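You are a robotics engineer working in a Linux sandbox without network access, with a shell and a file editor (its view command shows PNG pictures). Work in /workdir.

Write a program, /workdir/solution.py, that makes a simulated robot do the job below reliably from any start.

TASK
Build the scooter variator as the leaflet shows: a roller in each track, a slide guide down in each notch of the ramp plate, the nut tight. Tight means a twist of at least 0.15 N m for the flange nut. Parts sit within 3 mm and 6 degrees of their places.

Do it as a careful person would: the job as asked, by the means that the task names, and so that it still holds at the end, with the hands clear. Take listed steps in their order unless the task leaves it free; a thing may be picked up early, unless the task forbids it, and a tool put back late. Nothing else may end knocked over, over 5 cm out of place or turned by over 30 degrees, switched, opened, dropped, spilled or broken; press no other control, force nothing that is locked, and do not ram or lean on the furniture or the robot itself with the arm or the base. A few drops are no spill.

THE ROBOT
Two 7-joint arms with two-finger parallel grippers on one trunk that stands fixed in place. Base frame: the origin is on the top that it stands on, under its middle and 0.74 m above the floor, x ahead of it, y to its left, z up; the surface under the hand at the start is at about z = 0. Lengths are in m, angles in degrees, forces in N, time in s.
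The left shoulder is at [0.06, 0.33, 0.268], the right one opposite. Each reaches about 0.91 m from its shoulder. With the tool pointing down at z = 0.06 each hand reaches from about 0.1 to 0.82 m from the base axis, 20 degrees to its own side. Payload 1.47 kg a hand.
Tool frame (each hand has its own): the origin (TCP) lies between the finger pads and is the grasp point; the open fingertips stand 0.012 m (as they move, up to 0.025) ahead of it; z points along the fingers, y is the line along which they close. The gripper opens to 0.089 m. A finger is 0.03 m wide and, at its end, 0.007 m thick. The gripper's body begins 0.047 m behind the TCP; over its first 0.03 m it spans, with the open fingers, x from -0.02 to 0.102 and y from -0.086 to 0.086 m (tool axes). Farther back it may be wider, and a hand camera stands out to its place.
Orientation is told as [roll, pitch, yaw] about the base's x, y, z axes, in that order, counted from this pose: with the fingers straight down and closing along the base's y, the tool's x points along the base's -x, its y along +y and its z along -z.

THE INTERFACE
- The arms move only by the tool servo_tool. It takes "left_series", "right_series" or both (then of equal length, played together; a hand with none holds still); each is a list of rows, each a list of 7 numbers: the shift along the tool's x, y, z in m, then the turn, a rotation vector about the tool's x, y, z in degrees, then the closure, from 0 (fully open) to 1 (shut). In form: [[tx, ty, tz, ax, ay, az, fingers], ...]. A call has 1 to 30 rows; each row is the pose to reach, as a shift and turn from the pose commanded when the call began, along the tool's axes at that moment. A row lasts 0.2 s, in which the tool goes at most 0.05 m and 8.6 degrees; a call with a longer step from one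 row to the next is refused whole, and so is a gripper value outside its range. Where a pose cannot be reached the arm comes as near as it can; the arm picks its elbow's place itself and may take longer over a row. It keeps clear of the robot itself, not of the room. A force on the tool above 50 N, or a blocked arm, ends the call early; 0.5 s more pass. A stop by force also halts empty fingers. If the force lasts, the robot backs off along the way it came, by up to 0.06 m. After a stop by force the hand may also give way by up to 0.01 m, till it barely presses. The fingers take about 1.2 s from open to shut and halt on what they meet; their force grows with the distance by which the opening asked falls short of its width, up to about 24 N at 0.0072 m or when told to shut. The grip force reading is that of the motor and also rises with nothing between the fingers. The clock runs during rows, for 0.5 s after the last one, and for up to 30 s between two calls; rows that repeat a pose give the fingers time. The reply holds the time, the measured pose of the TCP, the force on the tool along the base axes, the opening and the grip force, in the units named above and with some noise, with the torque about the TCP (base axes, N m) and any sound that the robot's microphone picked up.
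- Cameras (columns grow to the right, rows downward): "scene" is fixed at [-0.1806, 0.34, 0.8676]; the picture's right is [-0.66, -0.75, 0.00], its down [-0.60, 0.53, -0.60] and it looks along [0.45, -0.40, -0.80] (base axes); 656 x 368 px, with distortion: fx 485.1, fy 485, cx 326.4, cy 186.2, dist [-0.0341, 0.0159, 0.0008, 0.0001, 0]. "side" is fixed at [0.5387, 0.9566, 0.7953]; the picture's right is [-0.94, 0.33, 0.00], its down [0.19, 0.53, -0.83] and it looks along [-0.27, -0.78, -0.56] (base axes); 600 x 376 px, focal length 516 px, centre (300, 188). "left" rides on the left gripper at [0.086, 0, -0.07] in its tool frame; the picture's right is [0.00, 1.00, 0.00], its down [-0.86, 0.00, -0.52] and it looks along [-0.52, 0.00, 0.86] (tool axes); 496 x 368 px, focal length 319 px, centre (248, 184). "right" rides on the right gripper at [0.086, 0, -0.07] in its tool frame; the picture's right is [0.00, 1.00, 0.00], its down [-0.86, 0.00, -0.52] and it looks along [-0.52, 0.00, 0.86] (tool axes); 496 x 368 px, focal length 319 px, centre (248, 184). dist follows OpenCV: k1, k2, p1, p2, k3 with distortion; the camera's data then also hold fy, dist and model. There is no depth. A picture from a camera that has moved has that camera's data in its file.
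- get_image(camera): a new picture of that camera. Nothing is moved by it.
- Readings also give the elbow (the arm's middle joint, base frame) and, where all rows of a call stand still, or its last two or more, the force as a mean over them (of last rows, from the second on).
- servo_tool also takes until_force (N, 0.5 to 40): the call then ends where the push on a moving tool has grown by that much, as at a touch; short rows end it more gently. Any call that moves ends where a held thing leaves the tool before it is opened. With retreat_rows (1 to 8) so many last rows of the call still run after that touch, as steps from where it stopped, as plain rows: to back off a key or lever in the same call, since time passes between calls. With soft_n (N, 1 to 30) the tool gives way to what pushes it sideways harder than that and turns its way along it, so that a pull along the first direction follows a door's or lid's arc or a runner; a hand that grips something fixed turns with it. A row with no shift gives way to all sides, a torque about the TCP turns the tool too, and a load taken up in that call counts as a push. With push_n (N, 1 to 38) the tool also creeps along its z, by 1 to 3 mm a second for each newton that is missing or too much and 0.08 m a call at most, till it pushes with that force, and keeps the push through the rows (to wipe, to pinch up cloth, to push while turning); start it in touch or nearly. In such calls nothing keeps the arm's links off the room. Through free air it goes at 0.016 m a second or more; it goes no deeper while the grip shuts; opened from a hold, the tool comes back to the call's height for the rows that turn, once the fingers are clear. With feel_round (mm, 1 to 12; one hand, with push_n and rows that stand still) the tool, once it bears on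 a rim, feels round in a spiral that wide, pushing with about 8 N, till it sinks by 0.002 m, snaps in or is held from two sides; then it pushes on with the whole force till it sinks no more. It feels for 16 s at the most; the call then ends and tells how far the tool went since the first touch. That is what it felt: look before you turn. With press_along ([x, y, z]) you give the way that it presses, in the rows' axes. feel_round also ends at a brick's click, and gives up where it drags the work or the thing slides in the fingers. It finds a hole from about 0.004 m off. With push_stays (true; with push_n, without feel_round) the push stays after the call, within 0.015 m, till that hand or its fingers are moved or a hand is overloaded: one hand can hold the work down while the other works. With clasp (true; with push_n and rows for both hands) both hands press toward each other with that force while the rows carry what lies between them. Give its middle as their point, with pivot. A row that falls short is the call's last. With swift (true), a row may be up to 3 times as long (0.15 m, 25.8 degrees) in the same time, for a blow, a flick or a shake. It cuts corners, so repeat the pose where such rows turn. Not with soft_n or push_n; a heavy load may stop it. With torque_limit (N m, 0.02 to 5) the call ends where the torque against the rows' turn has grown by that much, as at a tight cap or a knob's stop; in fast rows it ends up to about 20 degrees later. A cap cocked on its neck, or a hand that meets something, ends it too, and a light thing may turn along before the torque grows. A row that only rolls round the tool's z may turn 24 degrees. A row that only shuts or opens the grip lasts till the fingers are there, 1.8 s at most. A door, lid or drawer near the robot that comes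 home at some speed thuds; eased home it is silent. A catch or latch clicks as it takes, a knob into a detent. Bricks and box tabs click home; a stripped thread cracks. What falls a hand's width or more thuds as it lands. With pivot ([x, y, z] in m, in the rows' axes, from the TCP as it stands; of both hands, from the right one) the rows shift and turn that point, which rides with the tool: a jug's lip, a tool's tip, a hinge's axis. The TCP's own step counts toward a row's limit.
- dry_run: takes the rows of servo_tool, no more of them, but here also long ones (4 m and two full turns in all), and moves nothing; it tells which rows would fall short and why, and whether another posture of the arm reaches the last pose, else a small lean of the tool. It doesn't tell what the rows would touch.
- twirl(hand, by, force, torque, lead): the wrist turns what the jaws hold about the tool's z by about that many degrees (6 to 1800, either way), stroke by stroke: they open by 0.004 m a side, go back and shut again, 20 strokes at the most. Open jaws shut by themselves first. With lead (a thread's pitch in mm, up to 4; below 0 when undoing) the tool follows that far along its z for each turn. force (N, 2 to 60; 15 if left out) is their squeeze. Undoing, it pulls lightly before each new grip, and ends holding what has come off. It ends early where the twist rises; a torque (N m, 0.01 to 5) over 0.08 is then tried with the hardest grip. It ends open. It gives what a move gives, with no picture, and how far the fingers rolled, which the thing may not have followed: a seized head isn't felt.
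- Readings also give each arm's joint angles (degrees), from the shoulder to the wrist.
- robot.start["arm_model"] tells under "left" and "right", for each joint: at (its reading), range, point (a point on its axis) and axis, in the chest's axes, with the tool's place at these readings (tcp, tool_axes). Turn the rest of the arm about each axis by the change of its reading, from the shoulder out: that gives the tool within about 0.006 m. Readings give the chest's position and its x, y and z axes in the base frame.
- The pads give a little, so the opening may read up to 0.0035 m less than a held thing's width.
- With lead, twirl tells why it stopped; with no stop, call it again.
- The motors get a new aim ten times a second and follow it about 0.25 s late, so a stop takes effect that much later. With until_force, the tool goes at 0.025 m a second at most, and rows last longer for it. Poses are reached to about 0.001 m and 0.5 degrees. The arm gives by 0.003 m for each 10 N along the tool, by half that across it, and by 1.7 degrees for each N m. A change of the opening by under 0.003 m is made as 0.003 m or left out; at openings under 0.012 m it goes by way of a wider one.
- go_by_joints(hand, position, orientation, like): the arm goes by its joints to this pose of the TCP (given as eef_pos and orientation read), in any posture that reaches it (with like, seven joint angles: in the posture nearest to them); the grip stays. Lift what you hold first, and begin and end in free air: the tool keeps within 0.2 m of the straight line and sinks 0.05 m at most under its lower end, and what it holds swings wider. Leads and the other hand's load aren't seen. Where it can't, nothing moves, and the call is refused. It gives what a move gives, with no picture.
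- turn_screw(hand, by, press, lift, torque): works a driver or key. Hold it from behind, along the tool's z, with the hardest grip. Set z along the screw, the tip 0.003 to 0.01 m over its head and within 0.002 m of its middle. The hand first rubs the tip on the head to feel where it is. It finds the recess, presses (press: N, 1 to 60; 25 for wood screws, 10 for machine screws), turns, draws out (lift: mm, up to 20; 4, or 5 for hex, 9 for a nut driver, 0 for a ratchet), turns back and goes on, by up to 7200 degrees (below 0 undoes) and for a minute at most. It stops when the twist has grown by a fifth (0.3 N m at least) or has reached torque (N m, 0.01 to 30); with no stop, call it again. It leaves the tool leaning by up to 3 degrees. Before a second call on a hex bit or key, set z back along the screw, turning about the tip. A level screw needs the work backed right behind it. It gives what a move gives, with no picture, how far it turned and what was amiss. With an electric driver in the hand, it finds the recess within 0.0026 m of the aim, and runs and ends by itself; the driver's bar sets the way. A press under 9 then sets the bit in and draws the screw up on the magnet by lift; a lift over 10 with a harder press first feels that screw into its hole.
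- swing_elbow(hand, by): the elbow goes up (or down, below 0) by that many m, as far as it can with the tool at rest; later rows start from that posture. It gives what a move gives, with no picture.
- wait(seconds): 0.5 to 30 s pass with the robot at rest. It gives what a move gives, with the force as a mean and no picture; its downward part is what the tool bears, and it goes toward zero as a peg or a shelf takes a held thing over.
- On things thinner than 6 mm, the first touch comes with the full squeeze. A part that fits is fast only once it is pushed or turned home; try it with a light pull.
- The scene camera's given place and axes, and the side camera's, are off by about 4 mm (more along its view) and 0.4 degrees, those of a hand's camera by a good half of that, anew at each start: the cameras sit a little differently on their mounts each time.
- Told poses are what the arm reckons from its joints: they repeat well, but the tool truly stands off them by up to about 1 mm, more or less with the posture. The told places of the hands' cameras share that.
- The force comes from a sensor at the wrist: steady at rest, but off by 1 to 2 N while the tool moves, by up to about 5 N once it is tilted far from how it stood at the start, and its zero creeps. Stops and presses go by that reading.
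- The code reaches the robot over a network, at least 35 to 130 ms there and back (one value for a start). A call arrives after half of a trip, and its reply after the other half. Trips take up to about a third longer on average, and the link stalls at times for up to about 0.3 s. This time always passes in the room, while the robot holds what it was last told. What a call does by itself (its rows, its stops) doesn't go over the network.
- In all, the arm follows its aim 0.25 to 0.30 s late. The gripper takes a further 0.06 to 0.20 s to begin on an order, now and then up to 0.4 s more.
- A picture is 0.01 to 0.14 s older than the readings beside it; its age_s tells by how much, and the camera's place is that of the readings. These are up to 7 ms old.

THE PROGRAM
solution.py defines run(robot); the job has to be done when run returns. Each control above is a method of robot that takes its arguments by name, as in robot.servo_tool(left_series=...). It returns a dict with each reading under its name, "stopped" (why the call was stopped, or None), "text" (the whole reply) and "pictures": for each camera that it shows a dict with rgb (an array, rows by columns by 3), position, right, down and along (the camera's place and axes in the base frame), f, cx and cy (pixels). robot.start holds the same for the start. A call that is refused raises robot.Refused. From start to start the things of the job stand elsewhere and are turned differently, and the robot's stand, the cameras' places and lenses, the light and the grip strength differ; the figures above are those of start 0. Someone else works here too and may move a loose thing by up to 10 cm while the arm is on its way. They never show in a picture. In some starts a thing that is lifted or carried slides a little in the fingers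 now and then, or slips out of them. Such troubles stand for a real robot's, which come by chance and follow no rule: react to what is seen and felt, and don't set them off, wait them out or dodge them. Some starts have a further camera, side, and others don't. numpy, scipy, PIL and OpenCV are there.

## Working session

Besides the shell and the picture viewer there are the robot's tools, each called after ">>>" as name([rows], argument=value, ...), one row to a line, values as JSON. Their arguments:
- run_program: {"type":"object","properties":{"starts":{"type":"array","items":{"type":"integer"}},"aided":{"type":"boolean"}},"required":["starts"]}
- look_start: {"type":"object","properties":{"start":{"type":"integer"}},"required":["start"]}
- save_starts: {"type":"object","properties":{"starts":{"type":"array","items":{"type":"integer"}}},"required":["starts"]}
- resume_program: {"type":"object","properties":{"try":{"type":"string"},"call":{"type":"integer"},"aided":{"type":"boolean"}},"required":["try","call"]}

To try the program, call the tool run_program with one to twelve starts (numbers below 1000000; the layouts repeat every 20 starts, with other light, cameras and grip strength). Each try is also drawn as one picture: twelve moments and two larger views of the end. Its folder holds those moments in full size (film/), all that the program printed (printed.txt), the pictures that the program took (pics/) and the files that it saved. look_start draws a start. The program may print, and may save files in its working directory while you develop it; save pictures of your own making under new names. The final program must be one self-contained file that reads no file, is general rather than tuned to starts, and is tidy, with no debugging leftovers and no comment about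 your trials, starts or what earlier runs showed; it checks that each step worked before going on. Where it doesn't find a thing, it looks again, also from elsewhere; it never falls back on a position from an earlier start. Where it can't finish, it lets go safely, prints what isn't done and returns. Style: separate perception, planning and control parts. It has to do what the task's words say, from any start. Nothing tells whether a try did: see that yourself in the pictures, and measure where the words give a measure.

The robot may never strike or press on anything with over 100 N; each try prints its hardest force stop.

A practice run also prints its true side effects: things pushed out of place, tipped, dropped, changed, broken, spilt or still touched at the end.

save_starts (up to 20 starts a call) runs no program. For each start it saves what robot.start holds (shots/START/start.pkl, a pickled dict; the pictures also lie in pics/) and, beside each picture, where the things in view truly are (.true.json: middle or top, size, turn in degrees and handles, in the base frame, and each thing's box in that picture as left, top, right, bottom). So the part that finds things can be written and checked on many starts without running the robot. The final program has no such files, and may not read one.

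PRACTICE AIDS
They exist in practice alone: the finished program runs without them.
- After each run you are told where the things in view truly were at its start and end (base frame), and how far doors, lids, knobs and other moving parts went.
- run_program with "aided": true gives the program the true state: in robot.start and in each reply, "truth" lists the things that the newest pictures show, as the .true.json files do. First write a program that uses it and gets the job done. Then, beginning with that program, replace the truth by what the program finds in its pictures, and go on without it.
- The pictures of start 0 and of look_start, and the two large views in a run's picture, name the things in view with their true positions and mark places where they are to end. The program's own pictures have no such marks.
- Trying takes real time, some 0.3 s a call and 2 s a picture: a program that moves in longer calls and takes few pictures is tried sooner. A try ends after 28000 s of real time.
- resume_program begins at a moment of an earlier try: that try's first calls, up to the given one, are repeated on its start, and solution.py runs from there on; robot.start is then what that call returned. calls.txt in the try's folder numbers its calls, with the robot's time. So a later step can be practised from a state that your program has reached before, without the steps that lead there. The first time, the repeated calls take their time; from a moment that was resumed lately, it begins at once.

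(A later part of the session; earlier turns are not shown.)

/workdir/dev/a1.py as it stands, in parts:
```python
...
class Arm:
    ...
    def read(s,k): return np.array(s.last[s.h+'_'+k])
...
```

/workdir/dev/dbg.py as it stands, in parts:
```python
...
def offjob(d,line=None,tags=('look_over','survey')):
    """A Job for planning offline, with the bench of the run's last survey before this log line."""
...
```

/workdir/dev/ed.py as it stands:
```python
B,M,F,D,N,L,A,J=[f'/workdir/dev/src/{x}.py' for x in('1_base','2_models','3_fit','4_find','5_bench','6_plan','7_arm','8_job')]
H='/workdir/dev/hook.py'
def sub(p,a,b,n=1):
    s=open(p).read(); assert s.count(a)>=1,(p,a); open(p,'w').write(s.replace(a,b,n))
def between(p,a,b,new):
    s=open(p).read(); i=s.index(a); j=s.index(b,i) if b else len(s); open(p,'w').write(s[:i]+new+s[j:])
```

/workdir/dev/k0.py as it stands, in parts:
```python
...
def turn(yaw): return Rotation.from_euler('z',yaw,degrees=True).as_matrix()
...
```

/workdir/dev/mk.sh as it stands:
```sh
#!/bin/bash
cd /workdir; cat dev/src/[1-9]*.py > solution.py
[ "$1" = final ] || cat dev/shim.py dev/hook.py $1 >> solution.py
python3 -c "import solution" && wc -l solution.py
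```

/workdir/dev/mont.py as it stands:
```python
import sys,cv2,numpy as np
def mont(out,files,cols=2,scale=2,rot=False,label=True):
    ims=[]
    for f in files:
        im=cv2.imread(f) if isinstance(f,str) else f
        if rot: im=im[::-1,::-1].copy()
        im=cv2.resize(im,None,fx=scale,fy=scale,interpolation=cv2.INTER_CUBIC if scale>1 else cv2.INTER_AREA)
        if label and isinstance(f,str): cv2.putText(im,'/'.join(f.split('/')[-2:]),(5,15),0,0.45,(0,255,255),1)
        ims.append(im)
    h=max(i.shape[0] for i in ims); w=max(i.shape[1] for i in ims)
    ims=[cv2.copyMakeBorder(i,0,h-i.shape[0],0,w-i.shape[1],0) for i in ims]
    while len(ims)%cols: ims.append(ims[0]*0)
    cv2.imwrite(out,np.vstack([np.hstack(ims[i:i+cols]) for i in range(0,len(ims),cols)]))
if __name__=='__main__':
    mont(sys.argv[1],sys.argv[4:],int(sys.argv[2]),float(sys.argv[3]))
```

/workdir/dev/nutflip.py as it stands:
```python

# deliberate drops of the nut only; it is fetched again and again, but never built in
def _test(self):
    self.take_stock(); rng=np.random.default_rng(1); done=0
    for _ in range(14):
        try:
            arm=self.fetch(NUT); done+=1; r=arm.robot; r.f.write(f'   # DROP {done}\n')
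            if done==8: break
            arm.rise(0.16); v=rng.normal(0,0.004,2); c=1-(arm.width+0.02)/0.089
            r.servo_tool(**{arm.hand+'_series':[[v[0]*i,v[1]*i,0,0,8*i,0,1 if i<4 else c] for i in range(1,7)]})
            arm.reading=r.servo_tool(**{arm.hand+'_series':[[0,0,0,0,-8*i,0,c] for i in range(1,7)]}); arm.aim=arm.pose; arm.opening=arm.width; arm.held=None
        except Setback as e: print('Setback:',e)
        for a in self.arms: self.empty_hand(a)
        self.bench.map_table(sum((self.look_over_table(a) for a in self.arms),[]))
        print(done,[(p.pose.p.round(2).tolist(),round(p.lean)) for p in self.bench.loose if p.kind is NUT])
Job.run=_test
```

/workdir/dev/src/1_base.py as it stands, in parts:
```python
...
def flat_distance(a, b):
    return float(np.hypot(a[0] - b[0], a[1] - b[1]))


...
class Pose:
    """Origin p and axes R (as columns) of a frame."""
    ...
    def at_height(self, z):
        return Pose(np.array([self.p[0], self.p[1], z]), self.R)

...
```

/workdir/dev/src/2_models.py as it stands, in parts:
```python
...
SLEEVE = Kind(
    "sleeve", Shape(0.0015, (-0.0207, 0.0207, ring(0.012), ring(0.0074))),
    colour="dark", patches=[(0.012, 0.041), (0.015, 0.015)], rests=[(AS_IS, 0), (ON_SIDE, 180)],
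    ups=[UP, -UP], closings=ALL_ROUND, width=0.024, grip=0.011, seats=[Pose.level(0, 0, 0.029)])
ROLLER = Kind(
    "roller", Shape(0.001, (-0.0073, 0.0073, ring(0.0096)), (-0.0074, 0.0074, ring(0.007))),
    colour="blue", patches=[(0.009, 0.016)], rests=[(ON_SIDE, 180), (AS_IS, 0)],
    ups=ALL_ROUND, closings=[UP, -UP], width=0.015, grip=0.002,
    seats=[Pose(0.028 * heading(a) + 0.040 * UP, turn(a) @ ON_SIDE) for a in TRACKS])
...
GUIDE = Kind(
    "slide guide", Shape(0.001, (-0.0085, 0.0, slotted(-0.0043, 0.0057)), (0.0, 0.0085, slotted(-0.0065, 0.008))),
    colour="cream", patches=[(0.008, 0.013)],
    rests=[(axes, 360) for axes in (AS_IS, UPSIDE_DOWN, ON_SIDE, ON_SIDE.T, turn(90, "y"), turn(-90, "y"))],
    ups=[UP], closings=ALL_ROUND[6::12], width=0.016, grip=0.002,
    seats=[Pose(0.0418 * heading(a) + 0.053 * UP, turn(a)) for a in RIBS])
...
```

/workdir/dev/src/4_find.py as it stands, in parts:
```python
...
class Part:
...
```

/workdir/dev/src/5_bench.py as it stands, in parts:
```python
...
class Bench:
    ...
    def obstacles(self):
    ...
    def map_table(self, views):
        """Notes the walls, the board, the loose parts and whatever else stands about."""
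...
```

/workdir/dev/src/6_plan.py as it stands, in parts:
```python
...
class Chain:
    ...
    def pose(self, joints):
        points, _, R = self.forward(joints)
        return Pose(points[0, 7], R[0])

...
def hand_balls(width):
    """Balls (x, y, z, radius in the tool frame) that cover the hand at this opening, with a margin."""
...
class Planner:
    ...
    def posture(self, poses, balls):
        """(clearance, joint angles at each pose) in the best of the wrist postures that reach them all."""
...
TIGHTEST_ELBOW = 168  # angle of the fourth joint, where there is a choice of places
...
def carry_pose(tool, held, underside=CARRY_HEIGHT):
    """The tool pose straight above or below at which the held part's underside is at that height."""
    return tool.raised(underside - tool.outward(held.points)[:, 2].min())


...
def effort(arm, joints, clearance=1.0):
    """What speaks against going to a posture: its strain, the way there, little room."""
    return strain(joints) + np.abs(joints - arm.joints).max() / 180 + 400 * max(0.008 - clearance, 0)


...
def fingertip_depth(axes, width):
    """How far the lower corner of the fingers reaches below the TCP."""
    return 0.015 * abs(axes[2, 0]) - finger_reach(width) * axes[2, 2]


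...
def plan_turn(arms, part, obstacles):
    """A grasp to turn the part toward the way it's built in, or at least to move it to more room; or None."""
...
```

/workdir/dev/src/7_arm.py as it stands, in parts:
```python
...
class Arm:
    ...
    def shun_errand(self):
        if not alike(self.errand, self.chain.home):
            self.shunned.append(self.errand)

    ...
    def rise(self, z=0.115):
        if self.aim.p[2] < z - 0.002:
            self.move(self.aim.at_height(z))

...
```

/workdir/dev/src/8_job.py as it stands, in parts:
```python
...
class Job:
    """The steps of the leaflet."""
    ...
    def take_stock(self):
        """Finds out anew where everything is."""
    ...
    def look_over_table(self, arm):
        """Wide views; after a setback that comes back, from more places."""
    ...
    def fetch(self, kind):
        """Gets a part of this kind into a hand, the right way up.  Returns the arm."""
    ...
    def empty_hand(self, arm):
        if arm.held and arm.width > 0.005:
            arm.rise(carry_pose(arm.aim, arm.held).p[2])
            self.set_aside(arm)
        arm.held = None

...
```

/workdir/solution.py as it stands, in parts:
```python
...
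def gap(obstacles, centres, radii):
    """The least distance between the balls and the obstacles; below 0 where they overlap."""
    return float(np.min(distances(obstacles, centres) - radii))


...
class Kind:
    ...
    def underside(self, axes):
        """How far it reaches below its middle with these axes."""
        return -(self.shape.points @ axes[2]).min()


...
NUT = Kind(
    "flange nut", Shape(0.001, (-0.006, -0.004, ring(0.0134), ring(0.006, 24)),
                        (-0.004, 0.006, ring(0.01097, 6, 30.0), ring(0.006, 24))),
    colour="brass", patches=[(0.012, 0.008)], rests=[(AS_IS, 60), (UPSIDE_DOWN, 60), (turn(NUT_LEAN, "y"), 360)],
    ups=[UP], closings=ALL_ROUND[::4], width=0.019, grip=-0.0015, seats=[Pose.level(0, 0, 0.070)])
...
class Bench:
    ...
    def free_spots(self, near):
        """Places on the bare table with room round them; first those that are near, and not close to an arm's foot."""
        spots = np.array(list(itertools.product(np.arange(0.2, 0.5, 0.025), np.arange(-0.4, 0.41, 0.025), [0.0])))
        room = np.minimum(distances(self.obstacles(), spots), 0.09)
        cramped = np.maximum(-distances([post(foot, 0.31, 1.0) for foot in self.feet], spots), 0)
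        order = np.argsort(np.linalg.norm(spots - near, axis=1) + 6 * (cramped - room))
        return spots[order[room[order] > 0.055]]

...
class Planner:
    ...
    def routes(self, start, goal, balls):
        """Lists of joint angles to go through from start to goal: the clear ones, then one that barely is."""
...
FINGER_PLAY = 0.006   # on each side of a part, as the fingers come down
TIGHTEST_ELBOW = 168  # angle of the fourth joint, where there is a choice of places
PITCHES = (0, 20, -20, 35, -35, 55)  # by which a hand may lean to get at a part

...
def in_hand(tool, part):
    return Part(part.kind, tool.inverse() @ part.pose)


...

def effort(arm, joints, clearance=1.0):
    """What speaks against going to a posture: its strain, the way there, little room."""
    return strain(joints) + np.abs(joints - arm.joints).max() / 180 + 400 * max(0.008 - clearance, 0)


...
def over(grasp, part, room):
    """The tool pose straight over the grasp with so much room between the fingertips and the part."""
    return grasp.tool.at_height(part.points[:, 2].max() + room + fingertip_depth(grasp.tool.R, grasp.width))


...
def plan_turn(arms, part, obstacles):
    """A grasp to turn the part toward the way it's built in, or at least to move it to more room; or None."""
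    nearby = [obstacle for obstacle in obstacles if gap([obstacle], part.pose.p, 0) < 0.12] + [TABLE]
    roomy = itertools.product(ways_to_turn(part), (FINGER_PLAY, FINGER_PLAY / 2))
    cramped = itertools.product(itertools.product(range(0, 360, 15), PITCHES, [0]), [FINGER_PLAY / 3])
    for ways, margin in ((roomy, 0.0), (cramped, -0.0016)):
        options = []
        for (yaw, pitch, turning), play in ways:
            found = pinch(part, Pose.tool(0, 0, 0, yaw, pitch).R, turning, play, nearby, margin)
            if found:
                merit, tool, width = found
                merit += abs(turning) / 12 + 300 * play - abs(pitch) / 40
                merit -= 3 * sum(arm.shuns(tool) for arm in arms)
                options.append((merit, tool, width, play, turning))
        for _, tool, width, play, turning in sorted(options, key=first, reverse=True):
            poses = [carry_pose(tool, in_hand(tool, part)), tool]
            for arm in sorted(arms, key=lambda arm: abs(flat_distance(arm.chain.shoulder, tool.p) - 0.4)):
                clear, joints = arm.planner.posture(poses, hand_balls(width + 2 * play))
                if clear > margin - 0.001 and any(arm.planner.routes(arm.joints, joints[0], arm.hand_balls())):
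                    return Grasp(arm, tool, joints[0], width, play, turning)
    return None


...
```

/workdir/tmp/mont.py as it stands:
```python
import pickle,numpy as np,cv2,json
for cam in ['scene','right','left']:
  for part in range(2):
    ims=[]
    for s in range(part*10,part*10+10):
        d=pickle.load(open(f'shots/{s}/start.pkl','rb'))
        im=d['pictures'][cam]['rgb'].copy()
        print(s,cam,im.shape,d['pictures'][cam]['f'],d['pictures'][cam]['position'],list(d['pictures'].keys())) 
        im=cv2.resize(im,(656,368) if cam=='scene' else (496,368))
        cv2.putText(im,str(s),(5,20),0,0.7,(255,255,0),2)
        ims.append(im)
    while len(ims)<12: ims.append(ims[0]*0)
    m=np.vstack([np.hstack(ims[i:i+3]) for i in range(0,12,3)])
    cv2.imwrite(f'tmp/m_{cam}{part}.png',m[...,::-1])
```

```bash
cd /workdir && cat > tmp/e29.py <<'EOF'
exec(open('/workdir/dev/ed.py').read())
between(L,'def plan_set_down(',None,'''def set_downs(arm, held, axes, spots):
    """(tool pose, joint angles above it) of ways to lay the held part on the spots, with the tool leaning like axes."""
    balls = hand_balls(arm.width + 0.01)
    for spot in spots[:40]:
        options = []
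        for yaw in range(0, 360, 30):
            R = turn(yaw) @ axes
            tool = carry_pose(Pose(spot - R @ held.pose.p, R), held, 0.0005)
            tool = tool.at_height(max(tool.p[2], fingertip_depth(R, arm.width) + 0.001))
            clear, joints = arm.planner.posture([carry_pose(tool, held), tool], balls)
            if clear > -0.0005 and joints[:, 3].max() < TIGHTEST_ELBOW:
                options.append((effort(arm, joints[0]), tool, joints[0]))
        yield from (option[1:] for option in sorted(options, key=first))


def plan_set_down(arm, held, axes, spots):
    """The easiest of these ways after which the part stands right or can be turned on; else any, or None."""
    def leads_on(tool):
        laid = Part(held.kind, tool @ held.pose)
        if laid.lean < 30:
            return True
        grasp = plan_turn([arm, arm.partner], laid, arm.planner.obstacles())
        return grasp is not None and grasp.turning != 0

    plans = list(itertools.islice(set_downs(arm, held, axes, spots), 24))
    return next((plan for plan in plans if leads_on(plan[0])), plans[0] if plans else None)
''')
EOF
python3 tmp/e29.py && awk 'length>120' dev/src/*.py; sed -i 's/range(14)/range(9)/; s/done==8/done==6/' dev/nutflip.py
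python3 - <<'EOF'
s=open('/workdir/dev/nutflip.py').read()
s=s.replace("except Setback as e: print('Setback:',e)","except Setback as e:\n            print('Setback:',e)\n            if 'right way' in str(e): break")
open('/workdir/dev/nutflip.py','w').write(s)
EOF
dev/mk.sh dev/nutflip.py; rm -f runs/040_*/v[1-9][0-9][0-9].pkl
```

```text
1862 solution.py
```

>>> run_program(starts=[57,44], aided=true)

```text
start 57: the program ran to its end; ended at 706 s after 395 calls; force stops 0; side effects: none; picture: runs/041_start57/film.png
truly, at the start (base frame, m): steel sleeve middle [0.291, 0.176, 0.021], turned -173.0 degrees; roller weight middle [0.378, 0.243, 0.016], turned -10.0 degrees; roller weight middle [0.371, 0.2, 0.016], turned -10.0 degrees; roller weight middle [0.364, 0.156, 0.016], turned -10.0 degrees; roller weight middle [0.435, 0.233, 0.016], turned 170.0 degrees; roller weight middle [0.428, 0.19, 0.016], turned 170.0 degrees; roller weight middle [0.42, 0.147, 0.016], turned 170.0 degrees; ramp plate middle [0.296, -0.234, 0.007], turned -110.0 degrees; slide guide middle [0.247, 0.091, 0.009], turned 138.0 degrees; slide guide middle [0.448, -0.1, 0.009], turned -3.0 degrees; slide guide middle [0.482, 0.067, 0.009], turned 108.0 degrees; flange nut middle [0.191, 0.09, 0.006], turned 47.0 degrees; leaflet middle [0.618, -0.002, 0.133], turned -87.0 degrees; roller board middle [0.399, 0.195, 0.004], turned -100.0 degrees; new brake pad middle [0.395, 0.556, 0.031], turned -90.0 degrees; pad stand middle [0.395, 0.58, 0.01], turned -90.0 degrees
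truly, at the end (base frame, m): steel sleeve middle [0.291, 0.176, 0.021], turned -173.0 degrees; roller weight middle [0.378, 0.243, 0.016], turned -10.0 degrees; roller weight middle [0.371, 0.2, 0.016], turned -10.0 degrees; roller weight middle [0.364, 0.156, 0.016], turned -10.0 degrees; roller weight middle [0.435, 0.233, 0.016], turned 170.0 degrees; roller weight middle [0.428, 0.19, 0.016], turned 170.0 degrees; roller weight middle [0.42, 0.147, 0.016], turned 170.0 degrees; ramp plate middle [0.296, -0.234, 0.007], turned -110.0 degrees; slide guide middle [0.249, 0.097, 0.009], turned 147.0 degrees; slide guide middle [0.448, -0.1, 0.009], turned -3.0 degrees; slide guide middle [0.482, 0.067, 0.009], turned 108.0 degrees; flange nut middle [0.201, 0.0, 0.006], turned -80.0 degrees; new brake pad middle [0.395, 0.556, 0.031], turned -90.0 degrees; roller board middle [0.399, 0.195, 0.004], turned -100.0 degrees; pad stand middle [0.395, 0.58, 0.01], turned -90.0 degrees; new brake pad middle [0.395, 0.604, 0.031], turned 90.0 degrees
1 [([0.22, 0.16, 0.01], 109)]
2 [([0.24, 0.01, 0.01], 179)]
3 [([0.25, -0.02, 0.01], 178)]
4 [([0.22, -0.07, 0.01], 179)]
5 [([0.24, 0.08, 0.01], 1)]
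Not done: 1 x sleeve, 6 x roller, 1 x ramp plate, 3 x slide guide, 1 x flange nut.

start 44: the program ran to its end; ended at 987 s after 508 calls; force stops 0; side effects: none; picture: runs/041_start44/film.png
truly, at the start (base frame, m): steel sleeve middle [0.394, -0.19, 0.021], turned -148.0 degrees; roller weight middle [0.282, 0.17, 0.016], turned -4.0 degrees; roller weight middle [0.278, 0.126, 0.016], turned -4.0 degrees; roller weight middle [0.275, 0.082, 0.016], turned -4.0 degrees; roller weight middle [0.339, 0.166, 0.016], turned 176.0 degrees; roller weight middle [0.336, 0.122, 0.016], turned 176.0 degrees; roller weight middle [0.332, 0.078, 0.016], turned 176.0 degrees; ramp plate middle [0.193, -0.283, 0.007], turned -77.0 degrees; slide guide middle [0.22, 0.005, 0.009], turned 177.0 degrees; slide guide middle [0.176, 0.239, 0.009], turned 0.0 degrees; slide guide middle [0.32, -0.007, 0.009], turned -131.0 degrees; flange nut middle [0.365, -0.1, 0.006], turned 16.0 degrees; leaflet middle [0.526, -0.098, 0.133], turned -90.0 degrees; roller board middle [0.307, 0.124, 0.004], turned -94.0 degrees; new brake pad middle [0.295, 0.456, 0.031], turned -90.0 degrees; leaflet middle [0.524, 0.57, 0.133], turned -90.0 degrees
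truly, at the end (base frame, m): steel sleeve middle [0.394, -0.19, 0.021], turned -148.0 degrees; roller weight middle [0.282, 0.17, 0.016], turned -4.0 degrees; roller weight middle [0.278, 0.126, 0.016], turned -4.0 degrees; roller weight middle [0.275, 0.082, 0.016], turned -4.0 degrees; roller weight middle [0.339, 0.166, 0.016], turned 176.0 degrees; roller weight middle [0.336, 0.122, 0.016], turned 176.0 degrees; roller weight middle [0.332, 0.078, 0.016], turned 176.0 degrees; ramp plate middle [0.193, -0.283, 0.007], turned -77.0 degrees; slide guide middle [0.22, 0.005, 0.009], turned 177.0 degrees; slide guide middle [0.176, 0.239, 0.009], turned 0.0 degrees; slide guide middle [0.32, -0.007, 0.009], turned -131.0 degrees; flange nut middle [0.376, 0.275, 0.006], turned 11.0 degrees; new brake pad middle [0.295, 0.456, 0.031], turned -90.0 degrees; new brake pad middle [0.295, 0.504, 0.031], turned 90.0 degrees; pad stand middle [0.295, 0.48, 0.01], turned -90.0 degrees; leaflet middle [0.524, 0.57, 0.133], turned -90.0 degrees
Setback: the flange nut isn't where it was seen
0 [([0.36, -0.01, 0.01], 9)]
1 [([0.42, 0.02, 0.01], 174)]
2 [([0.45, 0.26, 0.01], 178)]
Setback: the fingers missed the flange nut
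2 [([0.46, 0.28, 0.01], 175)]
3 [([0.38, 0.35, 0.01], 178)]
4 [([0.41, 0.24, 0.01], 178)]
5 [([0.36, 0.32, 0.01], 178)]
Not done: 1 x sleeve, 6 x roller, 1 x ramp plate, 3 x slide guide, 1 x flange nut.
```

```bash
cd /workdir && cat > dev/tumble.py <<'EOF'

# deliberate drops; each part is fetched again, but never built in
def _test(self):
    self.take_stock(); rng=np.random.default_rng(2)
    for kind,count in ((GUIDE,5),(SLEEVE,2),(ROLLER,2)):
        done=fails=0; others=None
        while fails<4:
            try:
                if others is not None:
                    same=[p for p in self.bench.loose if p.kind is kind]
                    for p in same: p.score+=min(1,50*min([flat_distance(p.pose.p,o) for o in others]+[1]))
                    print(kind.name,done,[(p.pose.p.round(2).tolist(),round(p.lean)) for p in same if p.score>0.9])
                arm=self.fetch(kind); done+=1; fails=0; r=arm.robot; r.f.write(f'   # DROP {kind.name} {done}\n')
                others=[p.pose.p for p in self.bench.loose if p.kind is kind]
                if done>count: self.empty_hand(arm); fails=9
                else:
                    arm.rise(0.14); v=rng.normal(0,0.002,2); c=1-(arm.width+0.02)/0.089
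                    r.servo_tool(**{arm.hand+'_series':[[v[0]*i,v[1]*i,0,0,5*i,0,1 if i<3 else c] for i in range(1,6)]})
                    arm.reading=r.servo_tool(**{arm.hand+'_series':[[0,0,0,0,-5*i,0,c] for i in range(1,6)]}); arm.aim=arm.pose; arm.opening=arm.width; arm.held=None
            except Setback as e:
                print('Setback:',e); fails+=1
                for a in self.arms: a.shun_errand()
            for a in self.arms: self.empty_hand(a)
            self.setbacks=fails%9
            self.bench.map_table(sum((self.look_over_table(a) for a in self.arms),[]))
        for a in self.arms: a.shunned.clear()
Job.run=_test
EOF
dev/mk.sh dev/tumble.py
```

```text
1871 solution.py
```

>>> run_program(starts=[41,53], aided=true)

```text
start 41: the program ran to its end; ended at 1241 s after 701 calls; force stops 0; side effects: none; picture: runs/042_start41/film.png
truly, at the start (base frame, m): steel sleeve middle [0.446, -0.207, 0.021], turned 37.0 degrees; roller weight middle [0.369, 0.221, 0.016], turned -24.0 degrees; roller weight middle [0.351, 0.181, 0.016], turned -24.0 degrees; roller weight middle [0.334, 0.14, 0.016], turned -24.0 degrees; roller weight middle [0.421, 0.198, 0.016], turned 156.0 degrees; roller weight middle [0.404, 0.158, 0.016], turned 156.0 degrees; roller weight middle [0.386, 0.117, 0.016], turned 156.0 degrees; ramp plate middle [0.156, -0.213, 0.007], turned 98.0 degrees; slide guide middle [0.165, -0.006, 0.009], turned 159.0 degrees; slide guide middle [0.244, -0.064, 0.009], turned 30.0 degrees; slide guide middle [0.21, 0.08, 0.009], turned 149.0 degrees; flange nut middle [0.458, -0.04, 0.006], turned -50.0 degrees; roller board middle [0.377, 0.169, 0.004], turned -114.0 degrees; leaflet middle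 [0.596, -0.14, 0.133], turned -90.0 degrees; new brake pad middle [0.395, 0.506, 0.031], turned -90.0 degrees; pad stand middle [0.395, 0.53, 0.01], turned -90.0 degrees
truly, at the end (base frame, m): 
slide guide 1 [([0.03, -0.07, 0.01], 88)]
Setback: the right arm has no free way to [ 0.03 -0.08  0.12]
slide guide 1 [([0.03, -0.07, 0.01], 87)]
Setback: the right arm has no free way to [ 0.03 -0.08  0.12]
slide guide 1 [([0.03, -0.07, 0.01], 89)]
Setback: the right arm has no free way to [ 0.01 -0.11  0.14]
slide guide 1 [([0.03, -0.07, 0.01], 91)]
Setback: the right arm has no free way to [-0.01 -0.09  0.14]
sleeve 1 [([0.73, -0.53, 0.01], 90)]
Setback: the sleeve isn't where it was seen
sleeve 1 [([0.73, -0.57, 0.01], 90)]
Setback: the sleeve isn't where it was seen
sleeve 1 [([0.47, -0.22, 0.01], 90)]
sleeve 2 [([0.38, -0.2, 0.01], 88)]
roller 1 [([0.42, 0.2, 0.02], 1)]
roller 2 [([0.51, 0.12, 0.01], 2)]
Not done: 1 x sleeve, 6 x roller, 1 x ramp plate, 3 x slide guide, 1 x flange nut.

start 53: the program ran to its end; ended at 1710 s after 861 calls; force stops 0; side effects: none; picture: runs/042_start53/film.png
truly, at the start (base frame, m): steel sleeve middle [0.381, 0.208, 0.021], turned -67.0 degrees; roller weight middle [0.245, 0.334, 0.016], turned -6.0 degrees; roller weight middle [0.241, 0.291, 0.016], turned -6.0 degrees; roller weight middle [0.236, 0.247, 0.016], turned -6.0 degrees; roller weight middle [0.302, 0.329, 0.016], turned 174.0 degrees; roller weight middle [0.298, 0.285, 0.016], turned 174.0 degrees; roller weight middle [0.293, 0.241, 0.016], turned 174.0 degrees; ramp plate middle [0.167, -0.001, 0.007], turned 32.0 degrees; slide guide middle [0.561, 0.368, 0.009], turned 132.0 degrees; slide guide middle [0.198,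 0.128, 0.009], turned 21.0 degrees; slide guide middle [0.341, 0.381, 0.009], turned 25.0 degrees; flange nut middle [0.345, -0.176, 0.006], turned 30.0 degrees; leaflet middle [0.569, 0.055, 0.133], turned -87.0 degrees; roller board middle [0.269, 0.288, 0.004], turned -96.0 degrees; new brake pad middle [0.345, 0.656, 0.031], turned -90.0 degrees; pad stand middle [0.345, 0.68, 0.01], turned -90.0 degrees
truly, at the end (base frame, m): steel sleeve middle [0.4, -0.277, 0.021], turned 148.0 degrees; roller weight middle [0.245, 0.334, 0.016], turned -6.0 degrees; roller weight middle [0.241, 0.291, 0.016], turned -6.0 degrees; roller weight middle [0.133, 0.307, 0.01], turned 123.0 degrees; roller weight middle [0.302, 0.329, 0.016], turned 174.0 degrees; roller weight middle [0.298, 0.285, 0.016], turned 174.0 degrees; roller weight middle [0.293, 0.241, 0.016], turned 174.0 degrees; ramp plate middle [0.167, -0.001, 0.007], turned 32.0 degrees; slide guide middle [0.566, 0.24, 0.012], turned -87.0 degrees; slide guide middle [0.198, 0.128, 0.009], turned 21.0 degrees; slide guide middle [0.341, 0.381, 0.009], turned 25.0 degrees; flange nut middle [0.345, -0.176, 0.006], turned 30.0 degrees; roller board middle [0.269, 0.288, 0.004], turned -96.0 degrees; new brake pad middle [0.345, 0.656, 0.031], turned -90.0 degrees; pad stand middle [0.345, 0.68, 0.01], turned -90.0 degrees
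slide guide 1 [([0.65, 0.51, 0.01], 3)]
Setback: no hand can take the slide guide
slide guide 1 [([0.65, 0.51, 0.01], 3)]
slide guide 2 [([0.49, -0.15, 0.01], 89)]
Setback: the slide guide isn't where it was seen
slide guide 2 [([0.47, 0.25, 0.01], 91)]
Setback: the slide guide isn't where it was seen
slide guide 2 [([0.48, -0.08, 0.01], 115)]
Setback: the slide guide isn't where it was seen
slide guide 2 [([0.49, -0.15, 0.01], 91)]
Setback: the slide guide isn't where it was seen
sleeve 1 [([0.39, 0.1, 0.01], 89)]
sleeve 2 [([0.38, -0.19, 0.01], 90)]
roller 1 [([0.22, 0.25, 0.02], 1)]
roller 2 [([0.13, 0.31, 0.01], 5)]
Setback: the left arm has no free way to [0.17 0.33 0.14]
roller 2 [([0.13, 0.31, 0.01], 5)]
Setback: no hand can take the roller
roller 2 [([0.13, 0.31, 0.01], 3)]
Setback: no hand can take the roller
roller 2 [([0.13, 0.31, 0.01], 3)]
Setback: no hand can take the roller
Not done: 1 x sleeve, 6 x roller, 1 x ramp plate, 3 x slide guide, 1 x flange nut.
```

```bash
cd /workdir; n=$(grep -n "no free way" runs/042_start41/log.txt | head -1 | cut -d: -f1); grep -n "" runs/042_start41/log.txt | sed -n "$((n-9)),${n}p" | sed -e 's/F\[[^]]*\]//' -e 's/\(\.[0-9][0-9][0-9]\)[0-9]*/\1/g' -e 's/, /,/g' | cut -c1-190; n=$(grep -n "no free way" runs/042_start53/log.txt | head -1 | cut -d: -f1); grep -n "" runs/042_start53/log.txt | sed -n "$((n-4)),${n}p" | sed -e 's/F\[[^]]*\]//' -e 's/\(\.[0-9][0-9][0-9]\)[0-9]*/\1/g' -e 's/, /,/g' | cut -c1-190
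```

```text
142:119 t=184.2 go_by r [0.350,-0.329,0.169] [-0.1,0.0,-108.5]  w=0.028 J[87,-11,-80,129,167,-54,124]   
143:120 t=185.0 go_by r [0.349,-0.330,0.169] [0.0,-0.1,-113.1]  w=0.028 J[87,-11,-79,129,167,-54,128]   
144:121 go_by_joints REFUSED it found no way there; nothing moved {'hand': 'right','position': [0.033,-0.084,0.116],'like': [115.833,-61.115,-69.432,174.241,157.491,-12.033,130.642],'orienta
145:122 t=186.4 go_by r [0.237,-0.174,0.096] [-4.6,25.4,-88.2]  w=0.028 J[102,-36,-74,152,161,-33,131]   
146:123 go_by_joints REFUSED it found no way there; nothing moved {'hand': 'right','position': [0.033,-0.084,0.116],'like': [115.833,-61.115,-69.432,174.241,157.491,-12.033,130.642],'orienta
147:124 t=187.4 go_by r [0.142,-0.113,0.095] [-3.7,39.6,-75.1]  w=0.028 J[108,-48,-71,163,161,-22,130]   
148:125 go_by_joints REFUSED it found no way there; nothing moved {'hand': 'right','position': [0.033,-0.084,0.116],'like': [115.833,-61.115,-69.432,174.241,157.491,-12.033,130.642],'orienta
149:126 t=188.3 go_by r [0.089,-0.094,0.103] [-2.8,47.1,-68.4]  w=0.028 J[112,-54,-71,168,161,-17,127]   
150:127 go_by_joints REFUSED it found no way there; nothing moved {'hand': 'right','position': [0.033,-0.084,0.116],'like': [115.833,-61.115,-69.432,174.241,157.491,-12.033,130.642],'orienta
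151:   # PRINT Setback: the right arm has no free way to [ 0.03 -0.08  0.12]
959:716 t=1358.5 go_by l [0.207,0.337,0.142] [-0.1,-18.6,-151.4]  w=0.088 J[-5,-49,-6,168,2,78,19]   
960:717 go_by_joints REFUSED it found no way there; nothing moved {'hand': 'left','position': [0.165,0.326,0.135],'like': [-5.480,-54.657,-8.920,172.232,1.380,85.614,20.432],'orientation': [
961:718 t=1359.4 go_by l [0.185,0.332,0.137] [-0.3,-21.7,-150.5]  w=0.088 J[-6,-52,-6,170,2,82,20]   
962:719 go_by_joints REFUSED it found no way there; nothing moved {'hand': 'left','position': [0.165,0.326,0.135],'like': [-5.480,-54.657,-8.920,172.232,1.380,85.614,20.432],'orientation': [
963:   # PRINT Setback: the left arm has no free way to [0.17 0.33 0.14]
```

```bash
cd /workdir && cat > tmp/e30.py <<'EOF'
exec(open('/workdir/dev/ed.py').read())
sub(L,'''                if clear > margin - 0.001 and any(arm.planner.routes(arm.joints, joints[0], arm.hand_balls())):
                    return Grasp''','''                if clear < margin - 0.001 or turning and is_awkward(joints):
                    continue
                if any(arm.planner.routes(arm.joints, joints[0], arm.hand_balls())):
                    return Grasp''')
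sub(L,'if clear > -0.0005 and joints[:, 3].max() < TIGHTEST_ELBOW:','if clear > -0.0005 and not is_awkward(joints):')
sub(L,'''TIGHTEST_ELBOW = 168  # angle of the fourth joint, where there is a choice of places
''','')
sub(L,'''def effort(arm''','''def is_awkward(joints):
    """Whether any of these postures has the elbow folded tight or the wrist turned over."""
    return bool((abs(joints[:, 3:5]) > [168, 100]).any())


def effort(arm''')
EOF
python3 tmp/e30.py && awk 'length>120' dev/src/*.py; dev/mk.sh final; cp solution.py tmp/final_v1.py
cat > tmp/w2.py <<'EOF'
exec(open('dev/dbg.py').read())
rng=np.random.default_rng(0); d='runs/042_start41'; job=offjob(d,30); b=job.bench; b.map_table(job.views); ok=n=0; t0=time.time()
for kind in (GUIDE,NUT,SLEEVE,ROLLER):
    for _ in range(8):
        axes=kind.rests[rng.integers(1,len(kind.rests))][0]
        while True:
            p=np.r_[rng.uniform(0.05,0.55),rng.uniform(-0.45,0.42),kind.underside(axes)]
            if gap(b.obstacles(),p*[1,1,0],0.025)>0: break
        part=Part(kind,Pose(p,turn(rng.uniform(0,360))@axes)); seq=[]
        for k in range(5):
            if part.lean<30: break
            g=plan_turn(job.arms,part,b.obstacles())
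            if g is None: seq.append('no grasp'); break
            held=in_hand(g.tool,part); plan=plan_set_down(g.arm,held,g.tool.R@turn(g.turning,'y'),b.free_spots(g.tool.p))
            if plan is None: seq.append('no spot'); break
            part=Part(kind,plan[0]@held.pose); seq.append(g.turning)
        n+=1; ok+=part.lean<30
        if part.lean>=30 or len(seq)>2: print(kind.name,p.round(2),seq)
print(ok,n,round(time.time()-t0))
EOF
timeout 500 python3 tmp/w2.py
```

```text
1789 solution.py
flange nut [ 0.49 -0.4   0.01] [69, 78, 33]
flange nut [ 0.08 -0.1   0.01] [0, 78, 33]
flange nut [0.1  0.05 0.01] [69, 78, -33]
flange nut [0.15 0.37 0.01] [0, 78, -33]
32 32 120
```

```bash
cd /workdir && diff solution.py tmp/final_v1.py && wc -l solution.py && python3 -c "import ast;ast.parse(open('solution.py').read())" && ls runs | tail -5 && cat dev/mk.sh
```

```text
1789 solution.py
040_start57
041_start44
041_start57
042_start41
042_start53
#!/bin/bash
cd /workdir; cat dev/src/[1-9]*.py > solution.py
[ "$1" = final ] || cat dev/shim.py dev/hook.py $1 >> solution.py
python3 -c "import solution" && wc -l solution.py
```

>>> run_program(starts=[100,101,102,103,113,118])

```text
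start 100: the program ran to its end; ended at 740 s after 400 calls; force stops 0; side effects: none; picture: runs/043_start100/film.png
truly, at the start (base frame, m): steel sleeve middle [0.141, 0.016, 0.021], turned -122.0 degrees; roller weight middle [0.232, 0.224, 0.016], turned 2.0 degrees; roller weight middle [0.234, 0.18, 0.016], turned 2.0 degrees; roller weight middle [0.235, 0.136, 0.016], turned 2.0 degrees; roller weight middle [0.289, 0.226, 0.016], turned -178.0 degrees; roller weight middle [0.291, 0.182, 0.016], turned -178.0 degrees; roller weight middle [0.292, 0.138, 0.016], turned -178.0 degrees; ramp plate middle [0.257, -0.235, 0.007], turned 82.0 degrees; slide guide middle [0.302, -0.117, 0.009], turned 58.0 degrees; slide guide middle [0.379, 0.148, 0.009], turned 114.0 degrees; slide guide middle [0.387, 0.188, 0.009], turned 148.0 degrees; flange nut middle [0.433, -0.025, 0.006], turned -31.0 degrees; leaflet middle [0.566, -0.016, 0.133], turned -90.0 degrees; roller board middle [0.262, 0.181, 0.004], turned -88.0 degrees; new brake pad middle [0.345, 0.556, 0.031], turned -90.0 degrees
truly, at the end (base frame, m): steel sleeve middle [0.305, -0.01, 0.029], turned -135.0 degrees; roller weight middle [0.329, 0.004, 0.04], turned 31.0 degrees; roller weight middle [0.305, -0.038, 0.04], turned -90.0 degrees; roller weight middle [0.281, -0.024, 0.04], turned 30.0 degrees; roller weight middle [0.281, 0.004, 0.04], turned 150.0 degrees; roller weight middle [0.329, -0.024, 0.04], turned 150.0 degrees; roller weight middle [0.305, 0.017, 0.04], turned 89.0 degrees; ramp plate middle [0.305, -0.011, 0.057], turned 179.0 degrees; slide guide middle [0.263, -0.01, 0.053], turned 180.0 degrees; slide guide middle [0.326, -0.046,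 0.053], turned -60.0 degrees; slide guide middle [0.326, 0.025, 0.053], turned 59.0 degrees; flange nut middle [0.305, -0.01, 0.07], turned 30.0 degrees; new brake pad middle [0.345, 0.556, 0.031], turned -90.0 degrees; roller board middle [0.262, 0.181, 0.004], turned -88.0 degrees; pad stand middle [0.345, 0.58, 0.01], turned -90.0 degrees; new brake pad middle [0.345, 0.604, 0.031], turned 90.0 degrees
The variator is built and its nut is tight.

start 101: the program ran to its end; ended at 777 s after 393 calls; force stops 0; side effects: none; picture: runs/043_start101/film.png
truly, at the start (base frame, m): steel sleeve middle [0.447, -0.207, 0.021], turned 37.0 degrees; roller weight middle [0.369, 0.221, 0.016], turned -24.0 degrees; roller weight middle [0.351, 0.181, 0.016], turned -24.0 degrees; roller weight middle [0.333, 0.141, 0.016], turned -24.0 degrees; roller weight middle [0.421, 0.198, 0.016], turned 156.0 degrees; roller weight middle [0.404, 0.158, 0.016], turned 156.0 degrees; roller weight middle [0.386, 0.118, 0.016], turned 156.0 degrees; ramp plate middle [0.156, -0.213, 0.007], turned 98.0 degrees; slide guide middle [0.165, -0.006, 0.009], turned 159.0 degrees; slide guide middle [0.244, -0.064, 0.009], turned 30.0 degrees; slide guide middle [0.21, 0.08, 0.009], turned 149.0 degrees; flange nut middle [0.458, -0.04, 0.006], turned -50.0 degrees; roller board middle [0.377, 0.169, 0.004], turned -114.0 degrees; leaflet middle [0.596, -0.14, 0.133], turned -90.0 degrees; pad stand middle [0.395, 0.53, 0.01], turned -90.0 degrees
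truly, at the end (base frame, m): steel sleeve middle [0.355, -0.06, 0.029], turned 48.0 degrees; roller weight middle [0.355, -0.032, 0.04], turned -90.0 degrees; roller weight middle [0.331, -0.046, 0.04], turned -30.0 degrees; roller weight middle [0.355, -0.087, 0.04], turned -90.0 degrees; roller weight middle [0.379, -0.074, 0.04], turned 150.0 degrees; roller weight middle [0.378, -0.046, 0.04], turned -150.0 degrees; roller weight middle [0.332, -0.074, 0.04], turned -150.0 degrees; ramp plate middle [0.355, -0.06, 0.057], turned 59.0 degrees; slide guide middle [0.313, -0.06, 0.053], turned -180.0 degrees; slide guide middle [0.376, -0.024, 0.053], turned 60.0 degrees; slide guide middle [0.376, -0.096, 0.053], turned -60.0 degrees; flange nut middle [0.355, -0.06, 0.07], turned 140.0 degrees; pad pin middle [0.275, 0.546, 0.016], turned -88.0 degrees; pad stand middle [0.395, 0.53, 0.01], turned -90.0 degrees; pin rest middle [0.275, 0.544, 0.007], turned -90.0 degrees; roller board middle [0.377, 0.17, 0.004], turned -114.0 degrees
Setback: the sleeve isn't where it was seen.
The variator is built and its nut is tight.

start 102: the program ran to its end; ended at 725 s after 379 calls; force stops 0; side effects: none; picture: runs/043_start102/film.png
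truly, at the start (base frame, m): steel sleeve middle [0.263, -0.267, 0.021], turned 122.0 degrees; roller weight middle [0.29, 0.147, 0.016], turned 13.0 degrees; roller weight middle [0.3, 0.104, 0.016], turned 13.0 degrees; roller weight middle [0.31, 0.061, 0.016], turned 13.0 degrees; roller weight middle [0.345, 0.16, 0.016], turned -167.0 degrees; roller weight middle [0.356, 0.118, 0.016], turned -167.0 degrees; roller weight middle [0.366, 0.075, 0.016], turned -167.0 degrees; ramp plate middle [0.386, -0.311, 0.007], turned 150.0 degrees; slide guide middle [0.421, -0.099, 0.009], turned 69.0 degrees; slide guide middle [0.15, -0.147, 0.009], turned 17.0 degrees; slide guide middle [0.212, -0.002, 0.009], turned 85.0 degrees; flange nut middle [0.416, -0.158, 0.006], turned -32.0 degrees; leaflet middle [0.571, -0.115, 0.133], turned -90.0 degrees; roller board middle [0.328, 0.111, 0.004], turned -77.0 degrees
truly, at the end (base frame, m): steel sleeve middle [0.305, -0.11, 0.029], turned 104.0 degrees; roller weight middle [0.281, -0.096, 0.04], turned -30.0 degrees; roller weight middle [0.281, -0.123, 0.04], turned -151.0 degrees; roller weight middle [0.329, -0.096, 0.04], turned 30.0 degrees; roller weight middle [0.305, -0.137, 0.04], turned -90.0 degrees; roller weight middle [0.305, -0.082, 0.04], turned -90.0 degrees; roller weight middle [0.329, -0.123, 0.04], turned -30.0 degrees; ramp plate middle [0.305, -0.11, 0.057], turned 179.0 degrees; slide guide middle [0.325, -0.146, 0.053], turned -60.0 degrees; slide guide middle [0.263, -0.11, 0.053], turned 180.0 degrees; slide guide middle [0.326, -0.074, 0.053], turned 60.0 degrees; flange nut middle [0.305, -0.11, 0.07], turned -142.0 degrees; new brake pad middle [0.345, 0.456, 0.031], turned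 -90.0 degrees; pad stand middle [0.345, 0.48, 0.01], turned -90.0 degrees; pad pin middle [0.225, 0.496, 0.016], turned -88.0 degrees; pin rest middle [0.225, 0.494, 0.007], turned -90.0 degrees
The variator is built and its nut is tight.

start 103: the program ran to its end; ended at 768 s after 400 calls; force stops 0; side effects: none; picture: runs/043_start103/film.png
truly, at the start (base frame, m): steel sleeve middle [0.152, -0.155, 0.021], turned 11.0 degrees; roller weight middle [0.244, 0.23, 0.016], turned -34.0 degrees; roller weight middle [0.219, 0.194, 0.016], turned -34.0 degrees; roller weight middle [0.195, 0.157, 0.016], turned -34.0 degrees; roller weight middle [0.292, 0.198, 0.016], turned 146.0 degrees; roller weight middle [0.267, 0.162, 0.016], turned 146.0 degrees; roller weight middle [0.242, 0.125, 0.016], turned 146.0 degrees; ramp plate middle [0.346, -0.206, 0.007], turned 19.0 degrees; slide guide middle [0.167, -0.018, 0.009], turned -5.0 degrees; slide guide middle [0.457, -0.004, 0.009], turned -46.0 degrees; slide guide middle [0.267, 0.031, 0.009], turned 114.0 degrees; flange nut middle [0.218, -0.006, 0.006], turned 101.0 degrees; leaflet middle [0.608, -0.107, 0.133], turned -96.0 degrees; roller board middle [0.243, 0.178, 0.004], turned -124.0 degrees; new brake pad middle [0.395, 0.556, 0.031], turned -90.0 degrees; pad stand middle [0.395, 0.58, 0.01], turned -90.0 degrees
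truly, at the end (base frame, m): steel sleeve middle [0.355, -0.01, 0.029], turned 131.0 degrees; roller weight middle [0.379, -0.024, 0.04], turned -30.0 degrees; roller weight middle [0.331, -0.024, 0.04], turned -150.0 degrees; ramp plate middle [0.355, -0.01, 0.057], turned 59.0 degrees; slide guide middle [0.376, 0.026, 0.053], turned 59.0 degrees; slide guide middle [0.375, -0.046, 0.053], turned -61.0 degrees; slide guide middle [0.313, -0.01, 0.053], turned 180.0 degrees; flange nut middle [0.355, -0.01, 0.07], turned 136.0 degrees; new brake pad middle [0.395, 0.556, 0.031], turned -90.0 degrees; roller board middle [0.243, 0.178, 0.004], turned -124.0 degrees; pad stand middle [0.395, 0.58, 0.01], turned -90.0 degrees; new brake pad middle [0.395, 0.604, 0.031], turned 90.0 degrees; pin rest middle [0.275, 0.594, 0.007], turned -90.0 degrees; leaflet middle [0.608, -0.107, 0.133], turned -96.0 degrees
The variator is built and its nut is tight.

start 113: the program ran to its end; ended at 719 s after 418 calls; force stops 0; side effects: none; picture: runs/043_start113/film.png
truly, at the start (base frame, m): steel sleeve middle [0.381, 0.208, 0.021], turned -67.0 degrees; roller weight middle [0.245, 0.334, 0.016], turned -6.0 degrees; roller weight middle [0.241, 0.29, 0.016], turned -6.0 degrees; roller weight middle [0.236, 0.247, 0.016], turned -6.0 degrees; roller weight middle [0.302, 0.328, 0.016], turned 174.0 degrees; roller weight middle [0.298, 0.285, 0.016], turned 174.0 degrees; roller weight middle [0.293, 0.241, 0.016], turned 174.0 degrees; ramp plate middle [0.167, -0.001, 0.007], turned 32.0 degrees; slide guide middle [0.561, 0.368, 0.009], turned 132.0 degrees; slide guide middle [0.198, 0.128, 0.009], turned 21.0 degrees; slide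 guide middle [0.341, 0.381, 0.009], turned 25.0 degrees; flange nut middle [0.345, -0.177, 0.006], turned 30.0 degrees; leaflet middle [0.569, 0.055, 0.133], turned -87.0 degrees; new brake pad middle [0.345, 0.656, 0.031], turned -90.0 degrees; pad stand middle [0.345, 0.68, 0.01], turned -90.0 degrees; new brake pad middle [0.345, 0.704, 0.031], turned 90.0 degrees
truly, at the end (base frame, m): steel sleeve middle [0.305, 0.09, 0.029], turned -73.0 degrees; roller weight middle [0.281, 0.104, 0.04], turned -30.0 degrees; roller weight middle [0.329, 0.104, 0.04], turned -150.0 degrees; roller weight middle [0.305, 0.118, 0.04], turned -90.0 degrees; roller weight middle [0.306, 0.062, 0.04], turned 90.0 degrees; roller weight middle [0.329, 0.077, 0.04], turned 150.0 degrees; roller weight middle [0.281, 0.076, 0.04], turned -148.0 degrees; ramp plate middle [0.305, 0.09, 0.057], turned 60.0 degrees; slide guide middle [0.326, 0.126, 0.053], turned 60.0 degrees; slide guide middle [0.263, 0.09, 0.053], turned 180.0 degrees; slide guide middle [0.326, 0.054, 0.053], turned -60.0 degrees; flange nut middle [0.305, 0.09, 0.07], turned 71.0 degrees; roller board middle [0.269, 0.288, 0.004], turned -96.0 degrees; new brake pad middle [0.345, 0.656, 0.031], turned -90.0 degrees; pad stand middle [0.345, 0.68, 0.01], turned -90.0 degrees
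The variator is built and its nut is tight.

start 118: the program ran to its end; ended at 802 s after 431 calls; force stops 0; side effects: none; picture: runs/043_start118/film.png
truly, at the start (base frame, m): steel sleeve middle [0.361, 0.22, 0.021], turned -35.0 degrees; roller weight middle [0.165, 0.269, 0.016], turned 14.0 degrees; roller weight middle [0.176, 0.226, 0.016], turned 14.0 degrees; roller weight middle [0.186, 0.183, 0.016], turned 14.0 degrees; roller weight middle [0.221, 0.282, 0.016], turned -166.0 degrees; roller weight middle [0.231, 0.24, 0.016], turned -166.0 degrees; roller weight middle [0.242, 0.197, 0.016], turned -166.0 degrees; ramp plate middle [0.38, -0.127, 0.007], turned -106.0 degrees; slide guide middle [0.509, 0.401, 0.009], turned 10.0 degrees; slide guide middle [0.488, 0.353, 0.009], turned -174.0 degrees; slide guide middle [0.425, 0.342, 0.009], turned 119.0 degrees; flange nut middle [0.285, -0.072, 0.006], turned 88.0 degrees; leaflet middle [0.609, 0.086, 0.133], turned -92.0 degrees; new brake pad middle [0.395, 0.656, 0.031], turned -90.0 degrees; pad stand middle [0.395, 0.68, 0.01], turned -90.0 degrees; new brake pad middle [0.395, 0.704, 0.031], turned 90.0 degrees
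truly, at the end (base frame, m): steel sleeve middle [0.355, 0.09, 0.029], turned -41.0 degrees; roller weight middle [0.379, 0.104, 0.04], turned 30.0 degrees; roller weight middle [0.379, 0.076, 0.04], turned 150.0 degrees; roller weight middle [0.331, 0.104, 0.04], turned -30.0 degrees; roller weight middle [0.355, 0.117, 0.04], turned 90.0 degrees; roller weight middle [0.355, 0.063, 0.04], turned 90.0 degrees; ramp plate middle [0.354, 0.09, 0.057], turned -60.0 degrees; slide guide middle [0.376, 0.126, 0.053], turned 59.0 degrees; slide guide middle [0.376, 0.054, 0.053], turned -60.0 degrees; slide guide middle [0.313, 0.09, 0.053], turned -180.0 degrees; flange nut middle [0.355, 0.09, 0.07], turned 149.0 degrees; roller board middle [0.203, 0.233, 0.004], turned -76.0 degrees
The variator is built and its nut is tight.
```

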